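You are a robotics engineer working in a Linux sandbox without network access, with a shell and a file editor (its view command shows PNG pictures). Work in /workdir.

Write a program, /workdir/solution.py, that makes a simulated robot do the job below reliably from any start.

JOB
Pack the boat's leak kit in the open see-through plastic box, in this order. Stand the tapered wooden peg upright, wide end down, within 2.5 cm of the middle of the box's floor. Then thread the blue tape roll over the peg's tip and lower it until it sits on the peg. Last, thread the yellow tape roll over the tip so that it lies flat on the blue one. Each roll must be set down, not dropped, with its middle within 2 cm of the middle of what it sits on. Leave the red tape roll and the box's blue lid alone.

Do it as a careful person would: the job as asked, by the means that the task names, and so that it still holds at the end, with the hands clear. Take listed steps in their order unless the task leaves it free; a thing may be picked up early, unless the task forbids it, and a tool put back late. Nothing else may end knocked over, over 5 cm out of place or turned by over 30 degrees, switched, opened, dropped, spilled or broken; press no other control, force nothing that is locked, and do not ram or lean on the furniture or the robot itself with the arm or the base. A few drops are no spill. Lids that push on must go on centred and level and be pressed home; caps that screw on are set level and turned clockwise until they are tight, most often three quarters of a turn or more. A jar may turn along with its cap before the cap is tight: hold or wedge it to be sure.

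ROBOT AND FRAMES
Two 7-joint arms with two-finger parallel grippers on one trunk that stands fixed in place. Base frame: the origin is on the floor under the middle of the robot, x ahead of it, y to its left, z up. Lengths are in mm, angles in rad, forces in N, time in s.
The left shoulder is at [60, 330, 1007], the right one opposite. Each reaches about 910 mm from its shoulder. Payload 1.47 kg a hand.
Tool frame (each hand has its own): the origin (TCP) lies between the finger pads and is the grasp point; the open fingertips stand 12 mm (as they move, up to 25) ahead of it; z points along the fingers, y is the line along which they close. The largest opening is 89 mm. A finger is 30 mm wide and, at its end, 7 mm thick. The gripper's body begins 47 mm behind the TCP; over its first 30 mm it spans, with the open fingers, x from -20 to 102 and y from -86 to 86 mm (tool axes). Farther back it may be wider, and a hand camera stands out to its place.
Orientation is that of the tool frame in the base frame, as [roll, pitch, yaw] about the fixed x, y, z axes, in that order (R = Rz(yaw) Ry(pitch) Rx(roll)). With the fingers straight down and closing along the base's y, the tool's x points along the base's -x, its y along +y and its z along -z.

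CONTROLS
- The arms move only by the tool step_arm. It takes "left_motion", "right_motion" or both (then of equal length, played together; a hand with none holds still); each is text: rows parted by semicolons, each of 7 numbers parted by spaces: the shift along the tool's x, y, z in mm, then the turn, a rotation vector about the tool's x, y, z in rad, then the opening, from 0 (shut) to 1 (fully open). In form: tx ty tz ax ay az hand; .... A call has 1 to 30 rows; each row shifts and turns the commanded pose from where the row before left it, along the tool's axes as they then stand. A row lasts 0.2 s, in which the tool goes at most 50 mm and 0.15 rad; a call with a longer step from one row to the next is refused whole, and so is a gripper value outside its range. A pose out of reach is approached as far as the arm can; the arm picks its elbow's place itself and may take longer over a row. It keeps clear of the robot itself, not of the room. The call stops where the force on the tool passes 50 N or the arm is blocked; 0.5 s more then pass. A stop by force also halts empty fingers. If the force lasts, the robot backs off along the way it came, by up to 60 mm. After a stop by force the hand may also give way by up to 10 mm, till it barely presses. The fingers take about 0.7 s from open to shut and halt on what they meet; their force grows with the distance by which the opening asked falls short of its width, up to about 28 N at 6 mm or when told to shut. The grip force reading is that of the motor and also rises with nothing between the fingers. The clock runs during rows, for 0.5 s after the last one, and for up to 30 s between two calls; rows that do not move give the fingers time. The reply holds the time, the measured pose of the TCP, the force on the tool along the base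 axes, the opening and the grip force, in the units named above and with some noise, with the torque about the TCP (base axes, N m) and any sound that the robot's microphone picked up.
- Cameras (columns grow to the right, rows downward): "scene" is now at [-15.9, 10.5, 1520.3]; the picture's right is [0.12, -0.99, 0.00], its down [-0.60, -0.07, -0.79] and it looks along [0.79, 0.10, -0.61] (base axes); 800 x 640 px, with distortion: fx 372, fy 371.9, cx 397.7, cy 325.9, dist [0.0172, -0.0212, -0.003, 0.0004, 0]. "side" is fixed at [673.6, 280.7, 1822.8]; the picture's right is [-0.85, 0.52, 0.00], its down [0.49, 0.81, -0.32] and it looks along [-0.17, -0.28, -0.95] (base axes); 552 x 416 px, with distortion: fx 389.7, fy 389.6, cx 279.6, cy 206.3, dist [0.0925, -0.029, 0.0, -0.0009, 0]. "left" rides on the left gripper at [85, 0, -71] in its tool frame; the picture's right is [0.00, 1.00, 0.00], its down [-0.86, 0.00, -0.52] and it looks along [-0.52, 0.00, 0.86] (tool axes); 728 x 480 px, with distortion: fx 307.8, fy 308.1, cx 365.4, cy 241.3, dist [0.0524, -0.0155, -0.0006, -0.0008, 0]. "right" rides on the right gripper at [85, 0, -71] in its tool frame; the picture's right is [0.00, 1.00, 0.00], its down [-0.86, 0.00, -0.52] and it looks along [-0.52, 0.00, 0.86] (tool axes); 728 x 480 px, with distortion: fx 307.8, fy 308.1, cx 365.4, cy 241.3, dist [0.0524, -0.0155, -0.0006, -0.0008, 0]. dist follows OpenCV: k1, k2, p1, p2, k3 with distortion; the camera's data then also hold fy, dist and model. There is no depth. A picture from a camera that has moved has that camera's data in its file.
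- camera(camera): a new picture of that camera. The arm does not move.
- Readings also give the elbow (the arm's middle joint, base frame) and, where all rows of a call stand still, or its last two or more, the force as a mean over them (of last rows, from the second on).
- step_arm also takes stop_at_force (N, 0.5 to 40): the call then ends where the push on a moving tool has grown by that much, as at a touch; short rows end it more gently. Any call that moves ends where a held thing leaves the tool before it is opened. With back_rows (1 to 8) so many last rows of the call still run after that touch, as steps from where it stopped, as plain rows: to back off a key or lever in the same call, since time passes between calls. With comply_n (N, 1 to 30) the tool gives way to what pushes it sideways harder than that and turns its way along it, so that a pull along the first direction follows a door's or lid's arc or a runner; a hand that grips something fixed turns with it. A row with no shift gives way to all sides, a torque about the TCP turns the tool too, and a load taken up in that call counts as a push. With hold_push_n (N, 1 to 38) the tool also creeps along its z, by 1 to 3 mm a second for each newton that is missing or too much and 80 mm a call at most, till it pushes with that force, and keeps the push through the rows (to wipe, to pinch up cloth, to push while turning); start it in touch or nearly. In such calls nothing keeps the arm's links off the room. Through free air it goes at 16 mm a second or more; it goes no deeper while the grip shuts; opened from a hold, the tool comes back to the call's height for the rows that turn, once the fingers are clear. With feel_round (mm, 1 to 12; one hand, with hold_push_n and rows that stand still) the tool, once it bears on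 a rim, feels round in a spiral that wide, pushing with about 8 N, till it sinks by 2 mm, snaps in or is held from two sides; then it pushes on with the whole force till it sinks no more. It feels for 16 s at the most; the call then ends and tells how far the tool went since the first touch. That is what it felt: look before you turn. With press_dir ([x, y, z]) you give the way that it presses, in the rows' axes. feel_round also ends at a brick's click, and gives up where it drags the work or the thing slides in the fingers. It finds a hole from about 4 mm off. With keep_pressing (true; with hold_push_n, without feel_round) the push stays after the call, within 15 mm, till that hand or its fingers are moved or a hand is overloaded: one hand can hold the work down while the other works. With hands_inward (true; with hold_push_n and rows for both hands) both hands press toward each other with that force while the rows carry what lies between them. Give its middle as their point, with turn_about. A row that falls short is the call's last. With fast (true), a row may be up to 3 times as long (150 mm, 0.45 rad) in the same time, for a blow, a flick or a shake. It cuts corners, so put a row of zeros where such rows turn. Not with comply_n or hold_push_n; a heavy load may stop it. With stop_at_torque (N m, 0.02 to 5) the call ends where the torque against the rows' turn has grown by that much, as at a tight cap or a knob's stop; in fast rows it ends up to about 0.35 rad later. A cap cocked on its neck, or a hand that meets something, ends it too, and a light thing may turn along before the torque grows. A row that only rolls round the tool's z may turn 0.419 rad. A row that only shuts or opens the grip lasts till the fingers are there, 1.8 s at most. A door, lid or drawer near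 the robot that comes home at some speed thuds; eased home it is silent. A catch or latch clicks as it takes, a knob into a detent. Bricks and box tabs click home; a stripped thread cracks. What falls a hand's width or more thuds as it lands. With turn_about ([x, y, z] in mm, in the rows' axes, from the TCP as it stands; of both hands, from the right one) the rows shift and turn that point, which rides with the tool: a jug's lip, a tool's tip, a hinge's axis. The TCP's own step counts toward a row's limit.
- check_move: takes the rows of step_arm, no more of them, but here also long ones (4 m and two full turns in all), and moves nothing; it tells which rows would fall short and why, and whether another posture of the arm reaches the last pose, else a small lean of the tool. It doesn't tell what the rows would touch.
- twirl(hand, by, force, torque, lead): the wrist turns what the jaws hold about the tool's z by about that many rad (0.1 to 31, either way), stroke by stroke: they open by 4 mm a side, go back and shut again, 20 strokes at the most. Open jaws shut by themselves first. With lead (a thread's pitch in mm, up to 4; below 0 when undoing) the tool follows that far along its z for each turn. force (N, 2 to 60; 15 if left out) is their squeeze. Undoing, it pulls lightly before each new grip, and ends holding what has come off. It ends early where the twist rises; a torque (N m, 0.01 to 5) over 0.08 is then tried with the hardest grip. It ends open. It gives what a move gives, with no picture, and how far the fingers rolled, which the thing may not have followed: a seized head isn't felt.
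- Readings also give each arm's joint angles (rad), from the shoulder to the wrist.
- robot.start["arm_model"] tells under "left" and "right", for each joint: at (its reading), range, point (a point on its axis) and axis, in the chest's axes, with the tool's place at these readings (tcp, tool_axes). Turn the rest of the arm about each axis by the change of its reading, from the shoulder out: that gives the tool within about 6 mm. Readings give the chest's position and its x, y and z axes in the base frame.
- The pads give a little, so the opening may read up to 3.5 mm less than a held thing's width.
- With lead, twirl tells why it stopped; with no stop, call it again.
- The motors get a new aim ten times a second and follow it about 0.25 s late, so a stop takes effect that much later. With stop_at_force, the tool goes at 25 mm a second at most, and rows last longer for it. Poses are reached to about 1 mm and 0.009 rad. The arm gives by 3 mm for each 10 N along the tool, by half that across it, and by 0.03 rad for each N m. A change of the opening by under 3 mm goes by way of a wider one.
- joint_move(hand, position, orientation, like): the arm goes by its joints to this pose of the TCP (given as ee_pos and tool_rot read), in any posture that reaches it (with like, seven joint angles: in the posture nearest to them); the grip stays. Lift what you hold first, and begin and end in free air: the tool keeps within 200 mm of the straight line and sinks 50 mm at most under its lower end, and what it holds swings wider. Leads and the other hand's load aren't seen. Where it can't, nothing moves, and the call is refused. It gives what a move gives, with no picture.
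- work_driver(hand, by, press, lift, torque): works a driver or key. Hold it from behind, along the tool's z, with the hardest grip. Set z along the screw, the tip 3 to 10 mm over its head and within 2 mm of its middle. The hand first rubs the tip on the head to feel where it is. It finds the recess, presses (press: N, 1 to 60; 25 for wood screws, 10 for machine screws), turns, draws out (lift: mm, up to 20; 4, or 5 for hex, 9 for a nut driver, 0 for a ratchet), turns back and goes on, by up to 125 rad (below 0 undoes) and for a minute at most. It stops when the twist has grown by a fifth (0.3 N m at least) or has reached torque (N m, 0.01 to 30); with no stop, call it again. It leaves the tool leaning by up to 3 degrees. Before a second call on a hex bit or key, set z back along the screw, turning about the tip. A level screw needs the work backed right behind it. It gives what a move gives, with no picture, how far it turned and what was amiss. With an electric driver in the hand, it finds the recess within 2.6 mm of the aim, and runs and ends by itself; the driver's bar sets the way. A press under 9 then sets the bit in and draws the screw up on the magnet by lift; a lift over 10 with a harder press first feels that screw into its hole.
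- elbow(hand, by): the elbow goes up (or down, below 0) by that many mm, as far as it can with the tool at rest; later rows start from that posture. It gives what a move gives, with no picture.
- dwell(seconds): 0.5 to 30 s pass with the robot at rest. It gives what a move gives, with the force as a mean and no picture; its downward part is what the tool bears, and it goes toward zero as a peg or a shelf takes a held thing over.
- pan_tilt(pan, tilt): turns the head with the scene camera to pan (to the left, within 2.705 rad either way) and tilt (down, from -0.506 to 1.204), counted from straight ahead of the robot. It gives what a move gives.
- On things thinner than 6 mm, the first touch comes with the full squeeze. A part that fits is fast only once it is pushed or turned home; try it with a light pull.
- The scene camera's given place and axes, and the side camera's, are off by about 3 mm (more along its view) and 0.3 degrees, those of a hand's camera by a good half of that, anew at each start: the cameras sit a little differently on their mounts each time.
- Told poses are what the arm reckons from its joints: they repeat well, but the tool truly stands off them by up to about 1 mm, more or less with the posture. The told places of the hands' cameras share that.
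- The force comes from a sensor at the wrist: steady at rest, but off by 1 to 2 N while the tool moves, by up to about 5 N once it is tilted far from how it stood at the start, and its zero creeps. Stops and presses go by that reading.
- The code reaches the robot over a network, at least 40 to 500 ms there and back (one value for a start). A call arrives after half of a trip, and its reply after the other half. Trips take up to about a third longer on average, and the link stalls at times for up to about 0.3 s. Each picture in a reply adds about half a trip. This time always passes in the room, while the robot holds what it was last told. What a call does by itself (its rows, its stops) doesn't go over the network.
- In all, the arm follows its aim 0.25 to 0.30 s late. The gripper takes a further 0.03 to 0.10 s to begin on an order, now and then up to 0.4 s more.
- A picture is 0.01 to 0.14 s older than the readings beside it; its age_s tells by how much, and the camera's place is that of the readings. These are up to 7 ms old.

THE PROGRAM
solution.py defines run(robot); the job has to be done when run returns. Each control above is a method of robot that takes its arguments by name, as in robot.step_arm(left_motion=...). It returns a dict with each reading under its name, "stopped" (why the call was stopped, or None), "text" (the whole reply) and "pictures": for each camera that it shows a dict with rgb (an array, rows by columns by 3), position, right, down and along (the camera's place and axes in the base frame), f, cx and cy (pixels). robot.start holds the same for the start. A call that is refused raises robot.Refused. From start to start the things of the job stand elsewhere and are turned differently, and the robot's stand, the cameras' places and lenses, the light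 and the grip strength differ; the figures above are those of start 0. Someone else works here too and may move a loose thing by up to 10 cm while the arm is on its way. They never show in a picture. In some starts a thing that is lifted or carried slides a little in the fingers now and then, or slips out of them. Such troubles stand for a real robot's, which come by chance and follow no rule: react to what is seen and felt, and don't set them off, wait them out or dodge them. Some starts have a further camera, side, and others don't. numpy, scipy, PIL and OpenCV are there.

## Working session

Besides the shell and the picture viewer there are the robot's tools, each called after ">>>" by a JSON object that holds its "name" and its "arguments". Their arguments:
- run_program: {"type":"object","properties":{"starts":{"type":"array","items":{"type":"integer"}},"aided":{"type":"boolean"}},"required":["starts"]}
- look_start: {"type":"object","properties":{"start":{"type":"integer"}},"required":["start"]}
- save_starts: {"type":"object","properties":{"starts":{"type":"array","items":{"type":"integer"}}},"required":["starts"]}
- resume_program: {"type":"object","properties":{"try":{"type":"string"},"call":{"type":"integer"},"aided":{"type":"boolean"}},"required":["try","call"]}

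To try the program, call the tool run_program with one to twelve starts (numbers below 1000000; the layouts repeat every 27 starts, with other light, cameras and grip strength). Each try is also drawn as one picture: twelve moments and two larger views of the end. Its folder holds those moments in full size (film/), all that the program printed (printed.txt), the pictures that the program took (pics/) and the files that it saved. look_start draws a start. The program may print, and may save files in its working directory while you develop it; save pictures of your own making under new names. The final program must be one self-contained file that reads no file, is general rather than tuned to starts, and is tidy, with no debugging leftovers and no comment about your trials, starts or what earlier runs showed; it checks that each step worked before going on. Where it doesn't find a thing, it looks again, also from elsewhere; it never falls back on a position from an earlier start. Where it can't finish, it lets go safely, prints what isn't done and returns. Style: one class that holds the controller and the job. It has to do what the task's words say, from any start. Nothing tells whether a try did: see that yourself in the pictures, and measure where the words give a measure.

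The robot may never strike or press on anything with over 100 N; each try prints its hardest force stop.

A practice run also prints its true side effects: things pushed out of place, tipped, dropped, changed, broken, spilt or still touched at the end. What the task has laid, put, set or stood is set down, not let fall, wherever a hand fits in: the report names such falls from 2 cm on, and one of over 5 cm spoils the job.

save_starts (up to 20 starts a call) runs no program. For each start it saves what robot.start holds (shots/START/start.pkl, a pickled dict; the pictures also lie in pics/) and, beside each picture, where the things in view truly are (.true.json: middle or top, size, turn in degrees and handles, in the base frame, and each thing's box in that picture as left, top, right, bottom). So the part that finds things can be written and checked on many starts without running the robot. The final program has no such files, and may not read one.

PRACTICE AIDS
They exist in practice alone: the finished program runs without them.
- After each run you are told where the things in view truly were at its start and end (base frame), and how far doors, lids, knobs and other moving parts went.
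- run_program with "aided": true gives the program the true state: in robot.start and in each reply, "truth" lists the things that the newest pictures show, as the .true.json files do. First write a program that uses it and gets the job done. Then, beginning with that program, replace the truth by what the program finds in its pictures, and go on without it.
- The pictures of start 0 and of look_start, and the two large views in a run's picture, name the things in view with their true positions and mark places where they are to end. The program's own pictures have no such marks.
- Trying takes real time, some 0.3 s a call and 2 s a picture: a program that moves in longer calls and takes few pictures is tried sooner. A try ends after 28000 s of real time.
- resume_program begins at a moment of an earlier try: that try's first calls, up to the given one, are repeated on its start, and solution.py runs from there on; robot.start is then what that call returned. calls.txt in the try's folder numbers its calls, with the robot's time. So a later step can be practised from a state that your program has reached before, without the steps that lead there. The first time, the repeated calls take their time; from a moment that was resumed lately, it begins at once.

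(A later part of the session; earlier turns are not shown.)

```bash
cd /workdir && (OMP_NUM_THREADS=1 python fake.py $(seq 0 13) > f1.txt 2>&1 &) ; (OMP_NUM_THREADS=1 python fake.py $(seq 14 26) > f2.txt 2>&1 &); sed -n 420,850p main.py
```

```text
        simplex = best + np.r_[[np.zeros(len(best))], size * np.eye(len(best))]
        best = minimize(cost, best, method="Nelder-Mead",
                        options={"initial_simplex": simplex, "xatol": 0.03, "fatol": 1e-3, "maxfev": 300}).x
    return rate(view, moved(best))


class Packer:
    """Finds the kitchen and the kit, plans clear ways for the arms and packs the box.

    A step that goes wrong raises RuntimeError; the job then looks again and takes it anew.
    """

    def __init__(self, robot):
        self.robot = robot
        self.state = robot.start
        self.gains = {camera: white_balance(shot["rgb"]) for camera, shot in robot.start["pictures"].items()}
        self.random = np.random.default_rng(0)
        self.origin, self.axes = UP * COUNTER_HEIGHT, np.eye(3)
        self.arms = {}
        self.parks = {}
        self.mounts = {camera: np.zeros(3) for camera in self.gains}
        self.opening = {hand: 89.0 for hand in HANDS}
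        self.load = {hand: None for hand in HANDS}
        self.taken = {}
        self.acting = HANDS[0]
        self.setbacks = np.zeros(len(HANDS))
        self.things = {}
        self.packed = []

    # ------------------------------------------------------------ readings

    def joints(self, hand):
        return np.array(self.state[hand + "_joint angles"])

    def as_pose(self, hand, place, axes):
        """The heading is wound as the wrist winds it: within half a turn of the arm's direction."""
        reach = place - self.arms[hand].points[0]
        ahead = np.arctan2(reach[..., 1], reach[..., 0])
        angles = (ahead + wrap(np.arctan2(axes[..., 1, 0], axes[..., 0, 0]) - ahead),
                  np.arcsin(np.clip(axes[..., 2, 0], -1, 1)), np.arctan2(-axes[..., 2, 1], -axes[..., 2, 2]))
        return np.concatenate([place, np.stack(angles, -1)], -1)

    def pose(self, hand):
        axes = Rotation.from_euler("xyz", self.state[hand + "_tool_rot"]).as_matrix()
        return self.as_pose(hand, (self.state[hand + "_ee_pos"] - self.origin) @ self.axes, self.axes.T @ axes)

    def in_hands(self):
        return [load.name for load in self.load.values() if load]

    def held(self, hand):
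        """Where the thing in this hand is now."""
        pose, load = self.pose(hand), self.load[hand]
        axes = turn(pose[3:])
        return thing_at(load.name, pose[:3] + axes @ load.centre, axes @ load.axis)

    def hold(self, hand, thing):
        pose = self.pose(hand)
        axes = turn(pose[3:])
        self.load[hand] = thing_at(thing.name, (thing.centre - pose[:3]) @ axes, thing.axis @ axes)

    def own_balls(self, hand):
        pose = self.pose(hand)
        links = follow(self.arms[hand], self.joints(hand), pose[None, None])[0][0, 0]
        return np.r_[carried(np.concatenate(hand_balls(self.state[hand + "_opening"])), pose), links]

    def read_arms(self):
        chest = np.array(self.robot.start["chest position"])
        axes = np.array(self.robot.start["chest axes"]) @ self.axes
        shift = (chest - self.origin) @ self.axes
        for hand in HANDS:
            model = {key: np.array(value) for key, value in self.robot.start["arm_model"][hand].items()}
            points, hinges = model["point"] @ axes + shift, unit(model["axis"] @ axes)
            limits = model["range"] + (0.08, -0.08)
            limits[3] = 0.55, 2.95    # the elbow neither straight nor folded on the shoulder
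            limits[5, 0] = -1.2       # the hand clear of the forearm
            self.arms[hand] = Record(
                at=model["at"], limits=limits, points=points, hinges=hinges,
                skews=np.cross(np.eye(3), hinges[:, None]), sense=np.sign(hinges[4] @ (points[4] - points[3])),
                tcp=model["tcp"] @ axes + shift, axes=(model["tool_axes"] @ axes).T)

    # ------------------------------------------------------------ seeing

    def as_view(self, picture):
        axes = np.array([picture["right"], picture["down"], picture["along"]]) @ self.axes
        return Record(rgb=picture["rgb"], position=(picture["position"] - self.origin) @ self.axes, axes=axes.T,
                      focal=np.array([picture["f"], picture.get("fy", picture["f"])]),
                      middle=np.array([picture["cx"], picture["cy"]]),
                      dist=np.array(picture.get("dist", np.zeros(5)), float))

    def move_frame(self, stand):
        self.axes = self.axes @ Rotation.from_euler("z", -stand[2]).as_matrix()
        self.origin = self.origin - self.axes[:, :2] @ stand[:2]
        self.read_arms()

    def match_kitchen(self, pictures):
        """Fit the unit's edges to the pictures, and take on its frame if they are there."""
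        views = [self.as_view(picture) for picture in pictures]
        stands = grid(np.arange(-850, -300, 30), np.arange(-200, 1200, 35), np.radians(np.arange(-72, 73, 4)))
        stands = stands[np.argsort(-edge_contrast(views, EDGES, stands, 12))[:8]]
        around = grid(*[(-1, 0, 1)] * 3) * (1, 1, 0.002)
        for step, reach in np.repeat([(12, 8), (8, 6), (4, 4), (2, 3), (1, 3), (0.5, 3)], 4, 0):
            stands = np.unique((stands[:, None] + around * step).reshape(-1, 3).round(4), axis=0)
            scores = edge_contrast(views, EDGES, stands, reach)
            stands = stands[np.argsort(-scores)[:8]]
        if scores.max() < 0.12:
            return False
        self.move_frame(stands[0])
        return True

    def match_corner(self, picture):
        stands = grid(np.arange(-12, 12.5, 0.5), np.arange(-12, 12.5, 0.5), [0])
        scores = edge_contrast([self.as_view(picture)], CORNER_EDGES, stands, 1.5)
        if scores.max() > 0.2:
            self.move_frame(stands[scores.argmax()])

    def find_kitchen(self):
        cameras = ("scene",) + HANDS
        if self.match_kitchen([self.robot.start["pictures"][camera] for camera in cameras]):
            return
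        for pan in (0.0, 0.7, -0.7):
            self.state = self.robot.pan_tilt(pan=pan, tilt=0.85)
            if self.match_kitchen([self.picture(camera) for camera in cameras]):
                return
        raise RuntimeError("the counter is not in sight")

    def picture(self, camera):
        return self.robot.camera(camera=camera)["pictures"][camera]

    def look(self, camera):
        return self.read_picture(camera, self.picture(camera))

    def read_picture(self, camera, picture):
        """A view with each thing's votes; pixels where it could be hidden or mistaken abstain."""
        view = self.as_view(picture)
        view.close = camera in HANDS
        view.position += view.axes @ self.mounts[camera]
        rows, columns = view.rgb.shape[:2]
        hidden = np.zeros((rows, columns), np.uint8)
        for ball in np.concatenate([self.own_balls(hand) for hand in HANDS]):
            offset = ball[:3] - view.position
            if offset @ view.axes[:, 2] > ball[3] + 25:
                ring = ball[:3] + [level(a) * ball[3] * 1.15 for a in np.arange(12) * np.pi / 6] @ lean(unit(offset)).T
                cv2.fillConvexPoly(hidden, project(view, ring).round().astype(np.int32), 1)
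        ground = on_plane(view, grid(np.arange(0.5, rows, 2), np.arange(0.5, columns, 2))[:, ::-1], 0.0)
        beyond = (ground[:, :2].min(1) < 2).reshape(rows // 2, columns // 2).astype(np.uint8)
        beyond, hidden = cv2.resize(beyond, (columns, rows)) > 0, hidden > 0
        colours = colour_votes(view.rgb * self.gains[camera])
        view.votes, view.sums, view.turnout = {}, {}, {}
        for name, votes in colours.items():
            covered = np.maximum.reduce([colours[other] for other in (*ROUND, "box") if other != name])
            votes = np.where(cv2.dilate(covered, np.ones((5, 5))) > 0, np.maximum(votes, -0.15), votes)
            votes = np.where(hidden, 0 if name == "box" else np.maximum(votes, 0), votes)
            if name in ("box", "peg"):
                votes = np.where(beyond, 0 if name in self.in_hands() else np.minimum(votes, 0), votes)
            votes[[0, -1]] = 0
            view.votes[name], view.sums[name] = votes, np.cumsum(votes, 1, dtype=float)
            view.turnout[name] = np.cumsum(abs(votes), 1, dtype=float)
        return view

    def floor_at(self, point):
        box = self.things.get("box")
        return BOX_FLOOR if box and plan_distance(point, box) < 0 else 0.0

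    def resting(self, name, place, heading=None):
        """A thing at rest at this place: on its foot, or, if round and given a heading, on its side."""
        place = np.array([place[0], place[1], 0.0])
        if name in OBLONG:
            return thing_at(name, place + UP * OBLONG[name].half, level(heading))
        shape = ROUND[name]
        place[2] = self.floor_at(place)
        if heading is None:
            return thing_at(name, place + UP * shape.half)
        slope = 0.0 if shape.hole else TAPER
        return thing_at(name, place + UP * np.cos(slope) * (shape.foot + shape.top) / 2,
                        level(heading) * np.cos(slope) - UP * np.sin(slope))

    def sight_gap(self, view, thing):
        """How far the line of sight to a thing stays from the furniture; well below 0 for a reflection."""
        if not (0 < thing.centre[0] < 600 and 0 < thing.centre[1] < 1400):
            return -np.inf
        line = np.linspace(view.position, thing.centre + UP * 9, 60)
        return min(block_distance(line, block).min() for block in FIXTURES)

    def fit_patch(self, view, name, middle, size, headings):
        """Fits of a thing to a patch of its colour, one for each way to rest that is plausible."""
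        fits = []
        for heading in headings:
            guess = self.resting(name, (0, 0), heading)
            guess = self.resting(name, on_plane(view, middle, guess.centre[2])[0], heading)
            if self.sight_gap(view, guess) > -14 and 0.15 < size / max(overlap(view, guess)[1], 40) < 3:
                found = fit(view, guess, spin=heading is not None)
                found.explained = found.area * (found.match + found.shown) / 2 / size
                found.match *= min(1.0, found.area / size)
                fits += [found] if self.sight_gap(view, found) > -14 else []
        return fits

    def detect(self, view, name):
        """The best fit of a thing to the patches of its colour, or None."""
        _, _, stats, middles = cv2.connectedComponentsWithStats((view.votes[name] > 0.3).astype(np.uint8))
        fits = []
        for k in 1 + np.argsort(-stats[1:, cv2.CC_STAT_AREA])[:25]:
            patch = (view, name, middles[k], stats[k, cv2.CC_STAT_AREA])
            upright = self.fit_patch(*patch, np.radians([30, 90, 150]) if name in OBLONG else [None])
            fits += upright
            if name in ROUND and not any(found.purity > 0.65 and found.explained > 0.75 for found in upright):
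                for found in self.fit_patch(*patch, np.radians(np.arange(0, 180 if ROUND[name].hole else 360, 60))):
                    found.match -= 0.08
                    fits += [found] if found.match > 0.55 else []
        could_be_on_peg = self.packed and ORDER[len(self.packed):][:1] == (name,)
        if could_be_on_peg and rate(view, self.goal(name)).match > 0.5:
            fits.append(fit(view, self.goal(name), trust=0.02))
        return max((found for found in fits if found.match > 0.2), key=lambda found: found.match, default=None)

    def notice(self, view, names=(*OBLONG, *ROUND)):
        """Bring the places of the loose things up to date; gives the names of those that were seen."""
        busy = self.packed + self.in_hands()
        seen = []
        for name in [name for name in names if name not in busy]:
            found = self.detect(view, name)
            if name in self.things:
                found = self.recognise(view, rate(view, self.things[name]), found)
            if found:
                self.things[name] = found
                seen.append(name)
        return seen

    def recognise(self, view, known, found):
        """Where a known thing is now, or None if this view can't tell."""
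        again = fit(view, known, spin=known.axis[2] < 0.5, trust=0.002)
        if found is None or (found.match < again.match + 0.05 and np.linalg.norm(again.centre - known.centre) < 18):
            found = again
        if found.purity < 0.65 or found.match < (0.28 if view.close else 0.55):
            return None
        moved = np.linalg.norm(found.centre - known.centre)
        if moved < 18:
            return found if view.close and found.match > min(0.5, known.match + 0.1) else known
        if known.axis[2] > 0.5 and known.purity > 0.75 and known.match > 0.35:
            return known
        gone = self.sight_gap(view, known) > 10 and known.shown > 0.25 and known.purity < found.purity - 0.15
        return found if gone or (found.match > 0.65 and moved < 130) else None

    def peer(self, hand, x, y, heading, height=210.0):
        """Bring a hand's camera to look down on the counter from about there; tells whether it could."""
        return self.travel_to_any(hand, [np.array([x, y, height, heading, tilt, 0]) for tilt in (0.9, 0.65, 0.4)])

    def get_bearings(self):
        """Find the kitchen and the things from afar, then measure the tight corner from close by."""
        self.find_kitchen()
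        self.choose_parks()
        self.survey([])
        if self.peer("right", -90, 110, 0.1):
            picture = self.picture("right")
            self.match_corner(picture)
            self.notice(self.read_picture("right", picture))

    def survey(self, wanted):
        """Look over the counter with the head, then with the hands till they have shown what is wanted."""
        def promise(lookout):
            return min((abs(self.things[name].centre[1] - lookout[1]) for name in unsure if name in self.things),
                       default=0)

        for hand in HANDS:
            self.park(hand)
        toward = self.origin + self.axes @ (120, 380, 0) - self.robot.start["pictures"]["scene"]["position"]
        self.state = self.robot.pan_tilt(pan=float(np.arctan2(toward[1], toward[0])),
                                         tilt=float(np.arctan2(-toward[2], np.hypot(*toward[:2]))))
        unsure, lookouts = set(wanted), list(LOOKOUTS)
        if unsure - set(self.notice(self.look("scene"))) and "side" in self.robot.start["pictures"]:
            self.notice(self.look("side"))
        while unsure and lookouts:
            lookout = min(lookouts, key=promise)
            lookouts.remove(lookout)
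            for hand in HANDS if lookout[1] > 400 else HANDS[::-1]:
                self.park(HANDS[hand == "left"])
                if self.peer(hand, *lookout):
                    unsure -= set(self.notice(self.look(hand)))
                    break
        if unsure - set(self.things):
            raise LookupError("not found: " + ", ".join(unsure - set(self.things)))

    def gauge_camera(self, hand, view, roll):
        """Correct a hand camera's place along its line of sight, by the size of a roll at a known height."""
        seeming = fit(view, roll, rise=True)
        if seeming.match > 0.8 and np.linalg.norm(roll.centre - seeming.centre) < 12:
            self.mounts[hand] += (roll.centre - seeming.centre) @ view.axes

    def see_load(self, hand, view):
        """Measure how the held thing sits in the fingers now."""
        name = self.load[hand].name
        found = fit(view, self.held(hand), trust=0.03 if name == "peg" else 0.002)
        slid = fit(view, found, rise=True, trust=0.03 if name == "peg" else 0.002)
        tipped = fit(view, slid, rise=True, tip=True, trust=0.01)
        if tipped.match > slid.match + 0.08:
            found = tipped
        elif abs(slid.centre[2] - found.centre[2]) > 8:
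            found = slid
        if found.match > 0.4:
            self.hold(hand, found)

    def see_tip(self, view, place):
        """Whether the tip of a peg that stands there in the box shows."""
        tip = np.append(place[:2], BOX_FLOOR + 2 * PEG.half)
        return sample(cv2.blur(view.votes["peg"], (15, 15)), project(view, tip[None]))[0] > 0

    def see_stack(self, view, names):
        """Measure where a stack of these things stands, by the topmost; tells whether that sits right."""
        top = self.goal(names[-1])
        places = [np.append(self.things[name].centre[:2], top.centre[2]) for name in (top.name, "box")]
        found = max((fit(view, thing_at(top.name, place)) for place in places), key=lambda thing: thing.match)
        if found.match < 0.5 or not self.floor_at(found.centre):
            return False
        if top.name != "peg":
            free = fit(view, found, rise=True, tip=True, trust=0.003)
            if abs(free.centre[2] - top.centre[2]) > 16 or free.axis[2] < 0.95 or not self.see_tip(view, found.centre):
                return False
        self.things["peg"] = self.resting("peg", found.centre)
        for name in names[1:]:
            self.things[name] = self.goal(name)
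        return True

    def off_centre(self):
        return np.linalg.norm(self.things["peg"].centre[:2] - self.things["box"].centre[:2])

    # ------------------------------------------------------------ planning

    def gaps(self, hand, poses, links, opening, skip=(), load=None):
        """The least distance from hand, load and arm to anything else, at each pose."""
        fingers, rest = hand_balls(opening)
        tool = np.concatenate([fingers, rest] + ([thing_balls(load)] if load else []))
        balls = np.concatenate([carried(tool, poses), links], -2).astype(np.float32)
        points, radii = balls[..., :3], balls[..., 3]
        gap = block_distance(points, COUNTER) - radii
        gap[..., :len(fingers)] *= 10     # fingertips may work close above the counter
        for block in FIXTURES:
            gap = np.minimum(gap, block_distance(points, block) - radii)
        for name, thing in self.things.items():
            if name not in skip:
                gap = np.minimum(gap, thing_distance(points, thing) - radii)
        other = self.own_balls(HANDS[hand == "left"])
        mast = np.array([(-60, 0, height) - self.origin for height in range(800, 1600, 100)]) @ self.axes
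        other = np.r_[other[other[:, 3] > 20], other[:24:6] + (0, 0, 0, 25), np.insert(mast, 3, 70, 1)]
        bulky = balls[..., (radii.reshape(-1, radii.shape[-1])[0] > 20) | (np.arange(radii.shape[-1]) % 12 == 0), :]
        spans = np.linalg.norm(bulky[..., None, :3] - other[:, :3].astype(np.float32), axis=-1)
        return np.minimum(gap.min(-1), (spans - other[:, 3] - bulky[..., 3:]).min((-1, -2)) - 20)

    def postures(self, hand, poses):
        """The arm's links and their cost at each of these poses, reached straight from where it is."""
        paths = spread(np.stack([np.broadcast_to(self.pose(hand), poses.shape), poses], 1), 40)
        links, strain = follow(self.arms[hand], self.joints(hand), paths)
        return links[:, -1], strain[:, -1]

    def route_costs(self, hand, corners, count=16):
        poses = np.concatenate([corners[:, :1], spread(corners, count)], 1)
        links, strain = follow(self.arms[hand], self.joints(hand), poses)
        load = self.load[hand]
        gap = self.gaps(hand, poses, links, self.opening[hand] or self.state[hand + "_opening"], load=load)
        stride = np.linalg.norm(np.diff(poses, axis=1, prepend=corners[:, :1]) * (1, 1, 1, 120, 120, 120), axis=-1)
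        rate = 1 + 3 * tightness(gap) + strain
        if load:    # a load stays over the counter and no higher than it has to be
            rate += np.clip(55 - poses[..., 0], 0, 80) / 10 + poses[..., 2] / 100
        least = np.minimum(LEAST_GAP, gap[:, :1] - 2 + np.cumsum(stride, 1) / 40)    # a way out of a tight spot
        worst = np.maximum(least - gap, 0).max(1)
        return (rate * stride).sum(1) / 300 + np.where(worst > 0, NO_WAY + 20 * worst, 0) + strain.max(1)

    def route(self, hand, goal):
        """Corners of a clear way to the goal, or None; a random search that starts from detours up and back."""
        start = self.pose(hand)
        straight = np.linspace(start, goal, 5)
        if self.route_costs(hand, straight[None])[0] < 1.5:
            return [goal]
        routes = [straight]
        for lane, height in grid((400, 55, -40, -150), (0, 70, 140, 220)):
            for early in (0.0, 0.25):
                corners = start + np.array([0, early, 0.5, 1 - early, 1])[:, None] * (goal - start)
                corners[1:4, 0] = np.minimum(corners[1:4, 0], lane)
                corners[1:4, 2] = np.maximum(corners[1:4, 2], height)
                routes.append(corners)
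        routes = np.array(routes)
        costs = self.route_costs(hand, routes)
        for round_, scatter in enumerate((40, 25, 12, 90, 60, 40, 25, 12)):
            if round_ == 3 and costs.min() < NO_WAY:
                break
            tried = np.repeat(routes[np.argsort(costs)[:3]], 12, 0)
            tried[:, 1:4] += (self.random.normal(size=(36, 3, 6)) * (self.random.random((36, 3, 6)) < 0.5)
                              * scatter * np.array([1, 1, 1, 0.008, 0.004 * (self.load[hand] is None), 0]))
            routes, costs = np.r_[routes, tried], np.r_[costs, self.route_costs(hand, tried)]
        routes = routes[np.argsort(costs)[:6]]
        costs = self.route_costs(hand, routes, 50)
        return routes[costs.argmin(), 1:] if costs.min() < NO_WAY else None

    def rise(self, thing):
        """How far a thing goes straight up from its place; in the box it has to clear the rim and the peg."""
        if self.floor_at(thing.centre):
            return BOX_FLOOR + 2 * PEG.half + 16 - rims(thing)[..., 2].min()
        return LIFT

    def holds(self, hand, thing, hover, load=None, snug=False):
        """For each of TILTS, the cost and pose of the best hold on a thing at that place.

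        The hand has to be free to rise and to go back by hover. With a load, only its tilt counts.
        A snug hold makes do with no room to spare.
        """
        shape = ROUND[thing.name]
        tilts = np.array([np.arctan2(load.axis[0], -load.axis[2])]) if load else TILTS
        in_hand = turn(np.outer(tilts, (0, 1, 0)))
        if load:
            in_hand = lean(in_hand[0] @ load.axis).T @ in_hand
        spins = np.arctan2(thing.axis[1], thing.axis[0]) + np.radians(np.arange(0, 360, 4 if snug else 10))
        spins = Rotation.from_euler("z", spins[:, None]).as_matrix()
        senses = (1, -1) if shape.hole and thing.axis[2] < 0.5 else (1,)
        axes = np.concatenate([lean(sense * thing.axis) @ spins for sense in senses]) @ in_hand[:, None]
        tip = fingertip(shape.width)
        if load:
            places, bottom = thing.centre - axes @ load.centre, self.floor_at(thing.centre)
        else:
            places = thing.centre + thing.axis * shape.grip - axes[..., 2] * (tip - 14 + 4 * snug)
            bottom = rims(thing)[..., 2].min()
        lowest = places[..., 2] + axes[..., 2, 2] * tip - abs(axes[..., 2, :2]) @ (15, shape.opening / 2 + 7)
        places[..., 2] += np.maximum(bottom + 2.5 - lowest, 0)
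        poses = self.as_pose(hand, places, axes)
        lying_peg = thing.name == "peg" and thing.axis[2] < 0.5 and not load
        steep = 0.945 if lying_peg else 0.07    # only upright fingers reach below a lying peg's widest line
        usable = (axes[..., 2, 2] < -steep) & (abs(axes[..., 2, 1]) < 0.3)
        usable &= abs(((backed(poses, hover) - poses)[..., :3] * axes[..., 1]).sum(-1)) < 36
        costs = np.full(usable.shape, 2 * NO_WAY)
        if usable.any():
            ends = poses[usable]
            above, behind = shifted(ends, UP * self.rise(thing)), backed(ends, hover)
            there = spread(np.stack([np.broadcast_to(self.pose(hand), ends.shape), behind, behind], 1), 12)[:, :14]
            near = spread(np.stack([behind, behind, ends, above], 1), 3)[:, 2:]
            links, strain = follow(self.arms[hand], self.joints(hand), np.concatenate([there, near], 1))
```

```bash
cd /workdir && sed -n 850,1268p main.py
```

```text
            links, strain = follow(self.arms[hand], self.joints(hand), np.concatenate([there, near], 1))
            skip = [thing.name] + ([] if np.any(hover) else self.packed)
            gaps = self.gaps(hand, near, links[:, 14:], shape.opening - SNUG * snug, skip)
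            blocked = (gaps[:, 0] < LEAST_GAP) | (gaps.min(1) < (SNUG_GAP if snug else LEAST_GAP))
            askew = abs(ends[:, 3] - np.arctan2(*(thing.centre - self.arms[hand].points[0])[1::-1]))
            skimming = np.maximum(-0.3 - ends[:, 4], 0)    # the camera looks along the counter
            costs[usable] = (tightness(gaps.min(1)) + NO_WAY * blocked + strain[:, 14:].max(1)
                             + 0.3 * askew ** 2 + 30 * ends[:, 5] ** 2 + 200 * skimming ** 2)
        costs += np.minimum(((tilts[:, None] - BEST_TILT) / 0.45) ** 2, 3)
        return costs.min(1), poses[np.arange(len(tilts)), costs.argmin(1)]

    def goal(self, name):
        if name == "peg":
            return self.resting(name, self.things["box"].centre)
        if name == "blue":
            return thing_at(name, self.things["peg"].centre + UP * (SEAT + ROLL.half - PEG.half))
        return thing_at(name, self.things["blue"].centre + UP * 2 * ROLL.half)

    def stopovers(self, name, headings):
        """Free places on the counter where a thing can be put down for a better hold."""
        others = [thing for thing in self.things.values() if thing.name != name]
        spots = grid((60, 85), np.arange(260, 660, 20), (10,))
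        spots = np.r_[spots, grid((150, 200), (520, 560, 600), (10,))]
        room = np.minimum.reduce([thing_distance(spots, thing) for thing in others]
                                 + [plan_distance(spots, self.things["box"])]
                                 + [block_distance(spots + UP * 45, block) for block in FIXTURES])
        chosen = []
        for k in np.argsort(-room):
            if room[k] > 42 and all(np.linalg.norm(spots[k] - spot) > 65 for spot in chosen):
                chosen.append(spots[k])
        return [self.resting(name, spot, heading) for spot in chosen[:5] for heading in headings]

    def plan(self, name):
        """The hand, its grasp and the stopover (None to go straight to the box) for a thing's next move.

        Gives None if no hand has room, coming from where it is.
        """
        def options(thing, hover=HOVER, snug=False):
            costs, poses = zip(*(self.holds(hand, thing, hover, snug=snug) for hand in HANDS))
            return np.array(costs) + SETBACK * self.setbacks[:, None], np.array(poses)

        def via(stopover):
            held = options(stopover)[0]
            return stopover, held + best(held) + 4

        def best(held):
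            return min((held + later).min() for _, later in ways)

        thing = self.things[name]
        costs, grasps = options(thing)
        ways = [(None, options(self.goal(name), 0)[0])]
        if best(costs) > 5:
            ways += [via(stopover) for stopover in self.stopovers(name, [None])]
        if best(costs) >= NO_WAY and thing.axis[2] < 0.5:
            ways += [via(stopover) for stopover in self.stopovers(name, np.radians([90, 135, -135, -90]))]
        snug, hover = best(costs) >= NO_WAY, HOVER
        if snug:
            costs, grasps, hover = min(((*options(thing, hover, snug), hover) for hover in (HOVER, OUTWARD)),
                                       key=lambda option: best(option[0]))
        if best(costs) >= NO_WAY:
            return None
        stopover, later = min(ways, key=lambda way: (costs + way[1]).min())
        side, tilt = np.unravel_index((costs + later).argmin(), costs.shape)
        return Record(hand=HANDS[side], grasp=grasps[side, tilt], hover=hover, snug=snug,
                      later=later[side], stopover=stopover)

    # ------------------------------------------------------------ moving

    def play(self, hand, poses, **options):
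        """Send the poses as rows; gives why the robot stopped, or None."""
        for first in range(0, len(poses), 30):
            chain = np.r_[[self.pose(hand)], poses[first:first + 30]]
            axes = turn(chain[:, 3:])
            shifts = np.einsum("nij,ni->nj", axes[:-1], np.diff(chain[:, :3], axis=0))
            turns = Rotation.from_matrix(axes[:-1].transpose(0, 2, 1) @ axes[1:]).as_rotvec()
            rows = np.c_[shifts, turns, np.full(len(shifts), self.opening[hand] / 89)]
            text = "; ".join(" ".join(f"{value:.4f}" for value in row) for row in rows)
            try:
                self.state = self.robot.step_arm(**{hand + "_motion": text}, **options)
            except self.robot.Refused as refusal:
                raise RuntimeError(f"a move was refused: {refusal}") from refusal
            self.check_load(hand)
            if self.state["stopped"]:
                return self.state["stopped"]
        return None

    def check_load(self, hand):
        load = self.load[hand]
        if load and self.state["stopped"]:
            self.state = dict(self.robot.dwell(seconds=0.5), stopped=self.state["stopped"])
        if load and self.state[hand + "_opening"] < 1.4 * ROUND[load.name].top:
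            self.load[hand] = None
            raise RuntimeError(f"the {load.name} slipped out of the fingers")

    def move(self, hand, corners, pace=30.0):
        """Go through the corners in free air, slowing at each; back off if the arm doesn't get there."""
        here = self.pose(hand)
        poses = [here]
        for corner in corners:
            leg = corner - here
            rows = max(np.linalg.norm(leg[:3]) / pace, abs(leg[3:]).sum() / 0.11)
            shares = np.ones(int(np.ceil(rows)) + 1)
            shares[[0, -1]] = 0.5
            poses += list(here + leg * (np.cumsum(shares) / shares.sum())[:, None])
            here = corner
        stopped = self.play(hand, poses[1:])
        if stopped or np.linalg.norm(self.pose(hand)[:3] - here[:3]) > 8:
            reached = apart(self.pose(hand), poses).argmin()
            self.play(hand, poses[max(reached - 4, 0):max(reached, 1)][::-1])
            raise RuntimeError(f"the {hand} arm did not get there ({stopped})")

    def travel_to_any(self, hand, goals):
        """Go to the first of these poses to which there is a clear way; tells whether there was one."""
        for goal in goals:
            corners = self.route(hand, goal)
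            if corners is not None:
                self.move(hand, corners, 28.0 if self.load[hand] else 40.0)
                return True
        return False

    def travel(self, hand, *goals):
        if not self.travel_to_any(hand, goals):
            raise RuntimeError(f"the {hand} arm has no clear way")

    def feel(self, hand, goal, pace, force=TOUCH):
        """Go straight toward a pose; tells whether a touch ended the move."""
        here = self.pose(hand)
        rows = max(np.linalg.norm(goal[:3] - here[:3]) / pace, abs(goal[3:] - here[3:]).sum() / 0.05, 1)
        return bool(self.play(hand, np.linspace(here, goal, int(np.ceil(rows)) + 1)[1:], stop_at_force=force))

    def set_fingers(self, hand, opening):
        self.opening[hand] = opening
        self.play(hand, [self.pose(hand)] * 3)

    def choose_parks(self):
        """Resting poses, camera forward, clear of the room and of the head's view of the counter."""
        head = (self.robot.start["pictures"]["scene"]["position"] - self.origin) @ self.axes
        lines = np.linspace(head, grid((0, 250), np.arange(0, 701, 100), (0,)), 25).reshape(-1, 3)
        for hand, outward in zip(HANDS, (1, -1)):
            arm = self.arms[hand]
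            headings = outward * np.radians(np.arange(-20, 111, 10))
            poses = np.array([[*arm.points[0] + 320 * level(h) + 130 * UP, h, 0, 0] for h in headings])
            links, strain = self.postures(hand, poses)
            balls = np.concatenate([carried(hand_balls(89)[1], poses), links], 1)
            view = (np.linalg.norm(balls[:, :, None, :3] - lines, axis=-1) - balls[..., 3:]).min((1, 2))
            room = self.gaps(hand, poses, links, 89)
            costs = 5 * tightness(room - 35) + np.maximum(15 - view, 0) / 10 + strain + outward * headings
            self.parks[hand] = poses[np.argsort(costs)[:8:2]]

    def park(self, hand):
        if apart(self.pose(hand), self.parks[hand]).min() > 20:
            backed_off = np.array([-120, self.pose(hand)[1], 220, 0, 0.4, 0])
            if not self.travel_to_any(hand, self.parks[hand]) and self.travel_to_any(hand, [backed_off]):
                self.travel_to_any(hand, self.parks[hand])

    # ------------------------------------------------------------ the job

    def choose(self, name):
        """A plan for a thing; the arms come in another posture if they start from their parks."""
        plan = self.plan(name)
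        if not plan:
            for hand in HANDS:
                self.park(hand)
            plan = self.plan(name)
        if not plan:
            raise RuntimeError(f"no hand has room to take the {name} to the box")
        self.acting = plan.hand
        return plan

    def reach_for(self, name):
        """Bring a hand to hover before a thing, following it if it has moved; gives the plan."""
        plan = self.choose(name)
        for _ in range(6):
            hand, before = plan.hand, self.things[name]
            self.park(HANDS[hand == "left"])
            self.opening[hand] = ROUND[name].opening - SNUG * plan.snug
            self.travel(hand, backed(plan.grasp, plan.hover))
            if name not in self.notice(self.look(hand)):
                del self.things[name]
                raise RuntimeError(f"the {name} is no longer where it was")
            thing = self.things[name]
            costs, grasps = self.holds(hand, thing, plan.hover, snug=plan.snug)
            costs += plan.later + abs(grasps[:, 3:] - plan.grasp[3:]).sum(1)
            if costs.min() >= NO_WAY or np.linalg.norm(thing.centre - before.centre) > 25:
                plan = self.choose(name)
                continue
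            plan.grasp = grasps[costs.argmin()]
            if apart(self.pose(hand), backed(plan.grasp, plan.hover)) < 15:
                return plan
        raise RuntimeError(f"the {name} does not stay put")

    def pick(self, plan, name):
        def give_up(reason):
            self.move(hand, [backed(grasp, plan.hover)], 15.0)
            raise RuntimeError(reason)

        hand, grasp = plan.hand, plan.grasp
        shape, opening = ROUND[name], self.opening[hand]
        if self.feel(hand, backed(grasp, 0.7 * plan.hover), 5.0, 6.0) or self.feel(hand, grasp, 4.0, 6.0):
            give_up(f"the fingers met something on the way to the {name}")
        view = self.look(hand)
        thing = fit(view, self.things[name], trust=0.005)
        if thing.match < 0.4 or np.linalg.norm(thing.centre - self.things[name].centre) > 6:
            give_up(f"the {name} is not between the fingers")
        if shape.hole:
            self.gauge_camera(hand, view, thing)
        self.set_fingers(hand, 0.0)
        if abs(self.state[hand + "_opening"] - shape.width) > 9:
            self.set_fingers(hand, opening)
            give_up(f"the fingers missed the {name}")
        self.hold(hand, thing)
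        self.taken[hand] = shifted(grasp, UP * self.rise(self.things.pop(name))), grasp
        self.move(hand, self.taken[hand][:1], 10.0)

    def placing(self, hand, place):
        costs, poses = self.holds(hand, place, 0, self.load[hand])
        if costs[0] >= NO_WAY:
            raise RuntimeError(f"the hand has no room to set the {place.name} down")
        return poses[0]

    def aimed(self, hand, place, pose):
        """The pose nearest to this one that has the load at that place; planned anew if the load has tipped."""
        load, axes = self.load[hand], turn(pose[3:])
        righting = Rotation.align_vectors(place.axis, axes @ load.axis)[0]
        if righting.magnitude() > 0.06:
            return self.placing(hand, place)
        axes = righting.as_matrix() @ axes
        return self.as_pose(hand, place.centre - axes @ load.centre, axes)

    def lower(self, hand, pose):
        """Lower the load till it bears; gives how far above the pose that was."""
        if not self.feel(hand, shifted(pose, UP * 7), 2.5):
            if not self.feel(hand, shifted(pose, -UP * 16), 0.8):
                raise RuntimeError(f"nothing took the {self.load[hand].name} over")
        return self.pose(hand)[2] - pose[2]

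    def let_go(self, hand, rise):
        thing = self.things[self.load[hand].name] = self.held(hand)
        self.load[hand] = None
        self.set_fingers(hand, ROUND[thing.name].opening)
        self.move(hand, [shifted(self.pose(hand), UP * rise)], 12.0)

    def set_down(self, hand, pose):
        self.lower(hand, pose)
        self.let_go(hand, 4.0)
        self.move(hand, [backed(pose, HOVER)], 15.0)

    def put_aside(self, hand, place):
        pose = self.placing(hand, place)
        self.travel(hand, shifted(pose, UP * (LIFT + 8)))
        self.see_load(hand, self.look(hand))
        pose = self.aimed(hand, place, pose)
        self.travel(hand, shifted(pose, UP * LIFT))
        self.set_down(hand, pose)

    def viewpoints(self, hand, place):
        """Poses near the load's place from which the camera sees past it to the stack, the roomiest first."""
        pose = shifted(self.placing(hand, place), UP * (self.rise(place) + 5))
        short = np.clip(68 - 110 * (BEST_TILT - pose[4]), 0, 80) if self.packed else 0.0
        swings = np.array([0, 0.2, -0.2, 0.4, -0.4])
        poses = np.array([pose + (*level(pose[3] + swing) * -short, swing, 0, 0) for swing in swings])
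        links, strain = self.postures(hand, poses)
        room = self.gaps(hand, poses, links, ROUND[place.name].width, load=self.load[hand])
        return poses[np.argsort(tightness(room) + strain + 3 * abs(swings))]

    def approach_box(self, hand, name):
        """Carry the load to just before its place, from where the camera measures the box and the stack."""
        self.notice(self.look("scene"), ["box"])
        for _ in range(4):
            place = self.goal(name)
            self.travel(hand, *self.viewpoints(hand, place))
            view = self.look(hand)
            self.see_load(hand, view)
            if "box" not in self.notice(view, ["box"]):
                raise RuntimeError("the box is no longer where it was")
            if self.packed and not self.see_stack(view, self.packed):
                raise RuntimeError(f"the {self.packed[-1]} is no longer where it was")
            if self.packed == ["peg"] and self.off_centre() > CENTRED:
                raise RuntimeError("the peg is no longer in the middle")
            if np.linalg.norm(self.goal(name).centre - place.centre) < 20:
                return
        raise RuntimeError("the box does not stay put")

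    def line_up(self, hand, place, pose, rise):
        """Hold the load right over its place; gives the pose that sets it down."""
        for _ in range(4):
            view = self.look(hand)
            self.see_load(hand, view)
            box = fit(view, self.things["box"], trust=0.002)
            if box.match < 0.2 or np.linalg.norm(box.centre - self.things["box"].centre) > 12:
                raise RuntimeError("the box has moved")
            pose = self.aimed(hand, place, pose)
            if abs(pose - self.pose(hand)) @ (1, 1, 0, 0, 20, 20) < 3:
                break
            self.travel(hand, shifted(pose, UP * rise))
        return pose

    def put_in_box(self, hand, name):
        """Lower the load into its place; where it catches on the way, lift it and try a little to a side."""
        self.approach_box(hand, name)
        place = self.goal(name)
        pose, rise = self.placing(hand, place), self.rise(place)
        self.travel(hand, shifted(pose, UP * rise))
        for nudge in NUDGES:
            pose = self.line_up(hand, thing_at(name, place.centre + nudge), pose, rise)
            self.feel(hand, shifted(pose, UP * (rise - 6)), 3.0)
            high = self.lower(hand, pose)
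            if high < 14:
                self.let_go(hand, rise - high)
                return
            self.move(hand, [shifted(self.pose(hand), UP * (rise - high))], 10.0)
        raise RuntimeError(f"the {name} catches {high:.0f} mm above its place")

    def look_into_box(self):
        """A close, slanting view of the box from the nearer hand."""
        for _ in range(2):
            if "box" not in self.things:
                self.survey(["box"])
            box = self.things["box"]
            hands = sorted(HANDS, key=lambda hand: plan_distance(self.pose(hand)[:3], box))
            for hand, back, height in [(hand, *spot) for spot in ((70, 150), (130, 210)) for hand in hands]:
                self.park(HANDS[hand == "left"])
                if self.peer(hand, box.centre[0] - back, box.centre[1], 0.0, height):
                    view = self.look(hand)
                    if self.notice(view, ["box"]):
                        return view
            del self.things["box"]
        raise RuntimeError("no hand can look into the box")

    def inspect(self, hand, name):
        """Count what has just been set down as packed if it is seen in its place."""
        names, view = self.packed + [name], self.look(hand)
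        self.notice(view, ["box"])
        if not (self.see_stack(view, names) or self.see_stack(self.look_into_box(), names)):
            del self.things[name]
            raise RuntimeError(f"the {name} is not seen in its place")
        if name == "peg" and self.off_centre() > CENTRED:
            raise RuntimeError("the peg does not stand in the middle")
        self.packed = names

    def review(self):
        """Count the packed things as loose again unless the peg still stands where it should."""
        view = self.look_into_box()
        stands = self.see_stack(view, self.packed) or self.see_tip(view, self.things["peg"].centre)
        if not stands or (self.packed == ["peg"] and self.off_centre() > CENTRED):
            while self.packed:
                del self.things[self.packed.pop()]
        self.notice(view)

    def take_step(self, in_doubt):
        """Move the next thing to the box or to a stopover; after any trouble, have a good look first."""
        if in_doubt and self.packed:
            self.review()
        name = ORDER[len(self.packed)]
        if in_doubt or name not in self.things or "box" not in self.things:
            self.survey([name] + ["box"] * ("box" not in self.things))
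        plan = self.reach_for(name)
        self.pick(plan, name)
        if plan.stopover:
            self.put_aside(plan.hand, plan.stopover)
            self.park(plan.hand)
        else:
            self.put_in_box(plan.hand, name)
            self.inspect(plan.hand, name)
            self.setbacks[:] = 0

    def put_back(self, hand):
        """Put the load on a free spot, or else where it was taken."""
        places = self.stopovers(self.load[hand].name, [None])
        costs = [self.holds(hand, place, HOVER, self.load[hand])[0][0] for place in places]
        if min(costs, default=NO_WAY) < NO_WAY:
            self.put_aside(hand, places[np.argmin(costs)])
        else:
            self.travel(hand, self.taken[hand][0])
            self.set_down(hand, self.taken[hand][1])

    def empty_hands(self):
        """Put down whatever a hand still holds; with no way to a good spot, on what lies right below it."""
        for hand in [hand for hand in HANDS if self.load[hand]]:
            self.setbacks[HANDS.index(hand)] += 1
            try:
                self.put_back(hand)
            except RuntimeError:
                if self.load[hand] is None or self.held(hand).centre[0] < ROLL.foot:
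                    raise
                self.lower(hand, shifted(self.pose(hand), -UP * rims(self.held(hand))[..., 2].min()))
                self.let_go(hand, HOVER)

    def run(self):
        try:
            self.get_bearings()
            failures = 0
            for _ in range(24):
                try:
                    self.empty_hands()
                    self.take_step(in_doubt=failures > 0)
                    failures = 0
                except RuntimeError as trouble:
                    print("Trying again:", trouble)
                    self.setbacks[HANDS.index(self.acting)] += 1
                    failures += 1
                if failures > 6 or len(self.packed) == len(ORDER):
                    break
        except (RuntimeError, LookupError) as trouble:
            print("Stopping:", trouble)
        try:
            self.empty_hands()
            for hand in HANDS:
                self.park(hand)
        except RuntimeError as trouble:
            print("Could not clear the hands:", trouble)
        astray = self.packed and "box" in self.things and self.off_centre() > 25
        for name in ORDER:
            if name not in self.packed or (name == "peg" and astray):
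                print("Not done:", STEPS[name])


def run(robot):
    Packer(robot).run()
```

```bash
cd /workdir && sleep 200; cut -c1-200 f1.txt f2.txt; cat stress2.py
```

```text
0 OK cpu 16 sim 125 calls 60 pics 23 R pick peg h10 t35 put [ 62. 113.  41.] h0 t35; R pick blue h30 t40 put [ 62. 113.  51.] h-0 t40; L pick yellow h-10 t45 put [ 60. 440.   9.] h-20 t45; R pick yell
1 OK cpu 17 sim 127 calls 60 pics 23 R pick peg h90 t35 put [ 80. 108.  41.] h-0 t35; R pick blue h40 t40 put [ 80. 108.  51.] h0 t40; L pick yellow h-10 t45 put [ 60. 440.   9.] h-20 t45; R pick yell
2 OK cpu 10 sim 100 calls 45 pics 20 R pick peg h-70 t35 put [ 80. 108.  41.] h0 t35; R pick blue h40 t40 put [ 80. 108.  51.] h0 t40; R pick yellow h30 t45 put [ 80. 108.  69.] h-0 t45;
3 OK cpu 14 sim 122 calls 60 pics 23 R pick peg h0 t40 put [ 71. 173.  41.] h10 t40; L pick blue h-0 t45 put [ 60. 420.   9.] h-20 t45; R pick blue h43 t40 put [ 71. 173.  51.] h10 t40; R pick yellow 
4 OK cpu 17 sim 128 calls 61 pics 23 R pick peg h-20 t35 put [ 80. 108.  41.] h-0 t35; R pick blue h40 t40 put [ 80. 108.  51.] h-0 t40; L pick yellow h-0 t45 put [ 60. 440.   9.] h-10 t45; R pick yel
5 OK cpu 12 sim 122 calls 60 pics 23 R pick peg h-20 t40 put [ 79. 209.  41.] h0 t40; R pick blue h30 t40 put [ 79. 209.  51.] h0 t40; L pick yellow h0 t45 put [ 60. 440.   9.] h-20 t45; R pick yellow
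6 OK cpu 13 sim 132 calls 61 pics 23 R pick peg h-30 t30 put [ 80. 108.  41.] h10 t30; R pick blue h50 t40 put [ 80. 108.  51.] h0 t40; L pick yellow h30 t45 put [ 60. 440.   9.] h-30 t45; R pick yell
7 OK cpu 7 sim 95 calls 45 pics 20 R pick peg h-0 t40 put [ 65. 108.  41.] h10 t40; R pick blue h30 t40 put [ 65. 108.  51.] h10 t40; R pick yellow h40 t45 put [ 65. 108.  69.] h-0 t45;
8 OK cpu 11 sim 106 calls 47 pics 22 R pick peg h-40 t25 put [ 70. 179.  41.] h-0 t25; R pick blue h-0 t30 put [ 70. 179.  51.] h10 t30; R pick yellow h50 t45 put [ 70. 179.  69.] h-20 t45;
9 OK cpu 16 sim 123 calls 60 pics 23 R pick peg h40 t35 put [ 80. 108.  41.] h0 t35; R pick blue h40 t40 put [ 80. 108.  51.] h-0 t40; L pick yellow h-10 t45 put [ 60. 440.   9.] h-20 t45; R pick yell
Trying again: the hand has no room to set the yellow down
10 OK cpu 23 sim 200 calls 96 pics 35 R pick peg h30 t40 put [78. 63. 41.] h-90 t40; L pick blue h-10 t45 put [ 60. 440.   9.] h-20 t45; R pick blue h35 t40 put [78. 63. 51.] h-90 t40; L pick yellow h
11 OK cpu 14 sim 120 calls 60 pics 23 R pick peg h20 t40 put [ 80. 108.  41.] h0 t40; R pick blue h40 t40 put [ 80. 108.  51.] h-0 t40; L pick yellow h-10 t45 put [ 60. 440.   9.] h-20 t45; R pick yel
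12 OK cpu 15 sim 125 calls 60 pics 23 R pick peg h-20 t35 put [ 80. 108.  41.] h0 t35; R pick blue h40 t50 put [ 80. 108.  51.] h0 t50; L pick yellow h-10 t45 put [ 60. 440.   9.] h-20 t45; R pick yel
   SHORT [-3.34  1.37 32.9  11.03 -5.26  1.72]
13 OK cpu 15 sim 133 calls 61 pics 24 R pick peg h90 t30 put [ 80. 108.  41.] h0 t30; R pick blue h-10 t40 put [ 80. 108.  51.] h-0 t40; L pick yellow h-70 t45 put [ 60. 360.   9.] h-20 t45; L pick ye
14 OK cpu 16 sim 126 calls 60 pics 23 R pick peg h40 t35 put [ 80. 108.  41.] h0 t35; L pick blue h40 t45 put [ 60. 480.   9.] h-10 t45; R pick blue h50 t40 put [ 80. 108.  51.] h0 t40; R pick yellow 
15 OK cpu 26 sim 163 calls 76 pics 26 L pick peg h-10 t35 put [ 80. 108.  41.] h0 t35; L pick blue h-150 t-30 put [ 60. 440.   9.] h-110 t-30; R pick blue h42 t40 put [ 80. 108.  51.] h-0 t40; L pick 
16 OK cpu 14 sim 124 calls 60 pics 23 R pick peg h40 t35 put [ 80. 108.  41.] h-0 t35; L pick blue h-10 t45 put [ 85. 400.   9.] h-20 t45; R pick blue h18 t40 put [ 80. 108.  51.] h-0 t40; R pick yell
17 OK cpu 18 sim 121 calls 60 pics 23 R pick peg h-30 t45 put [ 80. 108.  41.] h-0 t45; R pick blue h-0 t25 put [ 80. 108.  51.] h-0 t25; L pick yellow h-10 t45 put [ 60. 440.   9.] h-20 t45; R pick y
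18 OK cpu 13 sim 121 calls 60 pics 23 R pick peg h-10 t45 put [ 57. 148.  41.] h0 t45; R pick blue h-20 t45 put [ 57. 148.  51.] h-0 t45; L pick yellow h-0 t45 put [ 60. 440.   9.] h-10 t45; R pick ye
19 OK cpu 8 sim 99 calls 46 pics 20 R pick peg h-20 t45 put [ 77. 147.  41.] h10 t45; R pick blue h40 t40 put [ 77. 147.  51.] h10 t40; R pick yellow h60 t55 put [ 77. 147.  69.] h20 t55;
20 OK cpu 13 sim 124 calls 60 pics 23 R pick peg h10 t40 put [ 80. 108.  41.] h-0 t40; R pick blue h40 t40 put [ 80. 108.  51.] h-0 t40; L pick yellow h-70 t45 put [ 60. 360.   9.] h-30 t45; R pick ye
21 OK cpu 14 sim 130 calls 61 pics 23 L pick peg h-80 t45 put [ 60. 460.  37.] h-60 t45; R pick peg h-9 t45 put [ 80. 108.  41.] h-20 t45; R pick blue h-10 t50 put [ 80. 108.  51.] h-0 t50; R pick yel
22 OK cpu 9 sim 97 calls 45 pics 20 R pick peg h-20 t35 put [ 80. 108.  41.] h-0 t35; R pick blue h20 t40 put [ 80. 108.  51.] h-0 t40; R pick yellow h30 t50 put [ 80. 108.  69.] h0 t50;
23 OK cpu 13 sim 122 calls 60 pics 23 R pick peg h40 t35 put [ 75. 146.  41.] h-10 t35; L pick blue h-10 t45 put [ 60. 400.   9.] h-20 t45; R pick blue h31 t40 put [ 75. 146.  51.] h-10 t40; R pick ye
24 OK cpu 12 sim 123 calls 60 pics 23 R pick peg h40 t35 put [ 69. 176.  41.] h-10 t35; R pick blue h20 t40 put [ 69. 176.  51.] h-10 t40; L pick yellow h40 t45 put [ 60. 440.   9.] h-20 t45; R pick y
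25 OK cpu 9 sim 101 calls 45 pics 20 R pick peg h40 t35 put [ 49. 132.  41.] h0 t35; R pick blue h40 t40 put [ 49. 132.  51.] h0 t40; R pick yellow h0 t60 put [ 49. 132.  69.] h-0 t60;
26 OK cpu 16 sim 136 calls 61 pics 23 R pick peg h90 t20 put [ 80. 108.  41.] h10 t20; R pick blue h30 t40 put [ 80. 108.  51.] h-0 t40; L pick yellow h-10 t45 put [ 60. 440.   9.] h-20 t45; R pick ye
"""real layouts + frame error + noise + things moved while the arm is on its way"""
from dbg import *
from stress import free
import io,contextlib
def run(k):
    rng=np.random.default_rng(k);seed=k%40
    r=Fake(seed);p=P(r);r.p=p;l=layout(seed);r.held={};r.log=[]
    err=np.r_[rng.normal(0,2.5,2)]
    r.world=W={n:p.resting(n,np.array(l[n][:2])+err) for n in M.ROUND}
    W['box']=p.resting('box',np.array(l['box'][:2])+err,l['box'][2]+rng.normal(0,.03));W['lid']=p.resting('lid',l['lid'],np.pi/2)
    todo={n for n in M.ORDER if rng.random()<.45};note=[]
    def shove(name):
        for _ in range(200):
            c=W[name].centre+M.level(rng.uniform(0,7))*rng.uniform(30,100)
            t=M.thing_at(name,c,W[name].axis)
            if free(p,W,t):W[name]=t;note.append(f'{name}->{c.round()}');return
    pic=p.read_picture
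    def read(c,x):
        if c in M.HANDS and not p.load[c]:
            n=M.ORDER[min(len(p.packed),2)]
            if n in todo and np.linalg.norm(p.pose(c)[:3]-W[n].centre)<120:
                todo.remove(n);shove(n)
                if n=='peg' and rng.random()<.3:shove('box')
        return pic(c,x)
    p.read_picture=read
    out=io.StringIO();t=time.process_time()
    with contextlib.redirect_stdout(out):
        try:p.run()
        except Exception:
            import traceback;print('CRASH',traceback.format_exc())
    o=out.getvalue();open(f'/tmp/s2/{k}.txt','w').write(o+' '.join(r.log)+'\n'+' '.join(note))
    msgs=sorted({x[14:] for x in o.splitlines() if x.startswith('Trying')}|{x[:30] for x in o.splitlines() if x.startswith(('CRASH','Stopp','Could'))})
    print(k,'lay',seed%27,'OK' if len(p.packed)==3 else 'FAIL',f'cpu {time.process_time()-t:.0f} picks',sum('pick' in x for x in r.log),'retries',o.count('Trying'),'short',o.count('SHORT'),note if msgs else '',msgs or '',flush=True)
    return p
if __name__=='__main__':
    for k in map(int,sys.argv[1:]):run(k)
```

```bash
cd /workdir && grep '^10 ' f1.txt; grep '^13 ' f1.txt; (OMP_NUM_THREADS=1 python stress2.py $(seq 0 79) > f3.txt 2>&1 &) ; (OMP_NUM_THREADS=1 python stress2.py $(seq 80 159) > f4.txt 2>&1 &); ls runs | tail -40; awk 'length>120' main.py | wc -l
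```

```text
10 OK cpu 23 sim 200 calls 96 pics 35 R pick peg h30 t40 put [78. 63. 41.] h-90 t40; L pick blue h-10 t45 put [ 60. 440.   9.] h-20 t45; R pick blue h35 t40 put [78. 63. 51.] h-90 t40; L pick yellow h-10 t45 put [ 60. 440.   9.] h-30 t45; L pick yellow h-37 t50 put [ 60. 360.   9.] h-30 t50; R pick yellow h7 t45 put [78. 63. 69.] h-60 t45;
13 OK cpu 15 sim 133 calls 61 pics 24 R pick peg h90 t30 put [ 80. 108.  41.] h0 t30; R pick blue h-10 t40 put [ 80. 108.  51.] h-0 t40; L pick yellow h-70 t45 put [ 60. 360.   9.] h-20 t45; L pick yellow h-5 t45 put [ 80. 108.  69.] h-20 t45;
010_start14
010_start16
010_start17
010_start19
010_start20
010_start22
010_start23
010_start24
010_start25
010_start26
011_start39
011_start40
011_start48
012_start1013
012_start1015
012_start1016
012_start1018
012_start1019
012_start1021
012_start1022
012_start1023
012_start1024
012_start1025
013_start2001
013_start2104
013_start2207
013_start2310
013_start2413
013_start2516
013_start2619
013_start2722
013_start2825
013_start2928
014_start2413
015_start2413
016_start0
016_start12
016_start15
016_start18
016_start21
0
```

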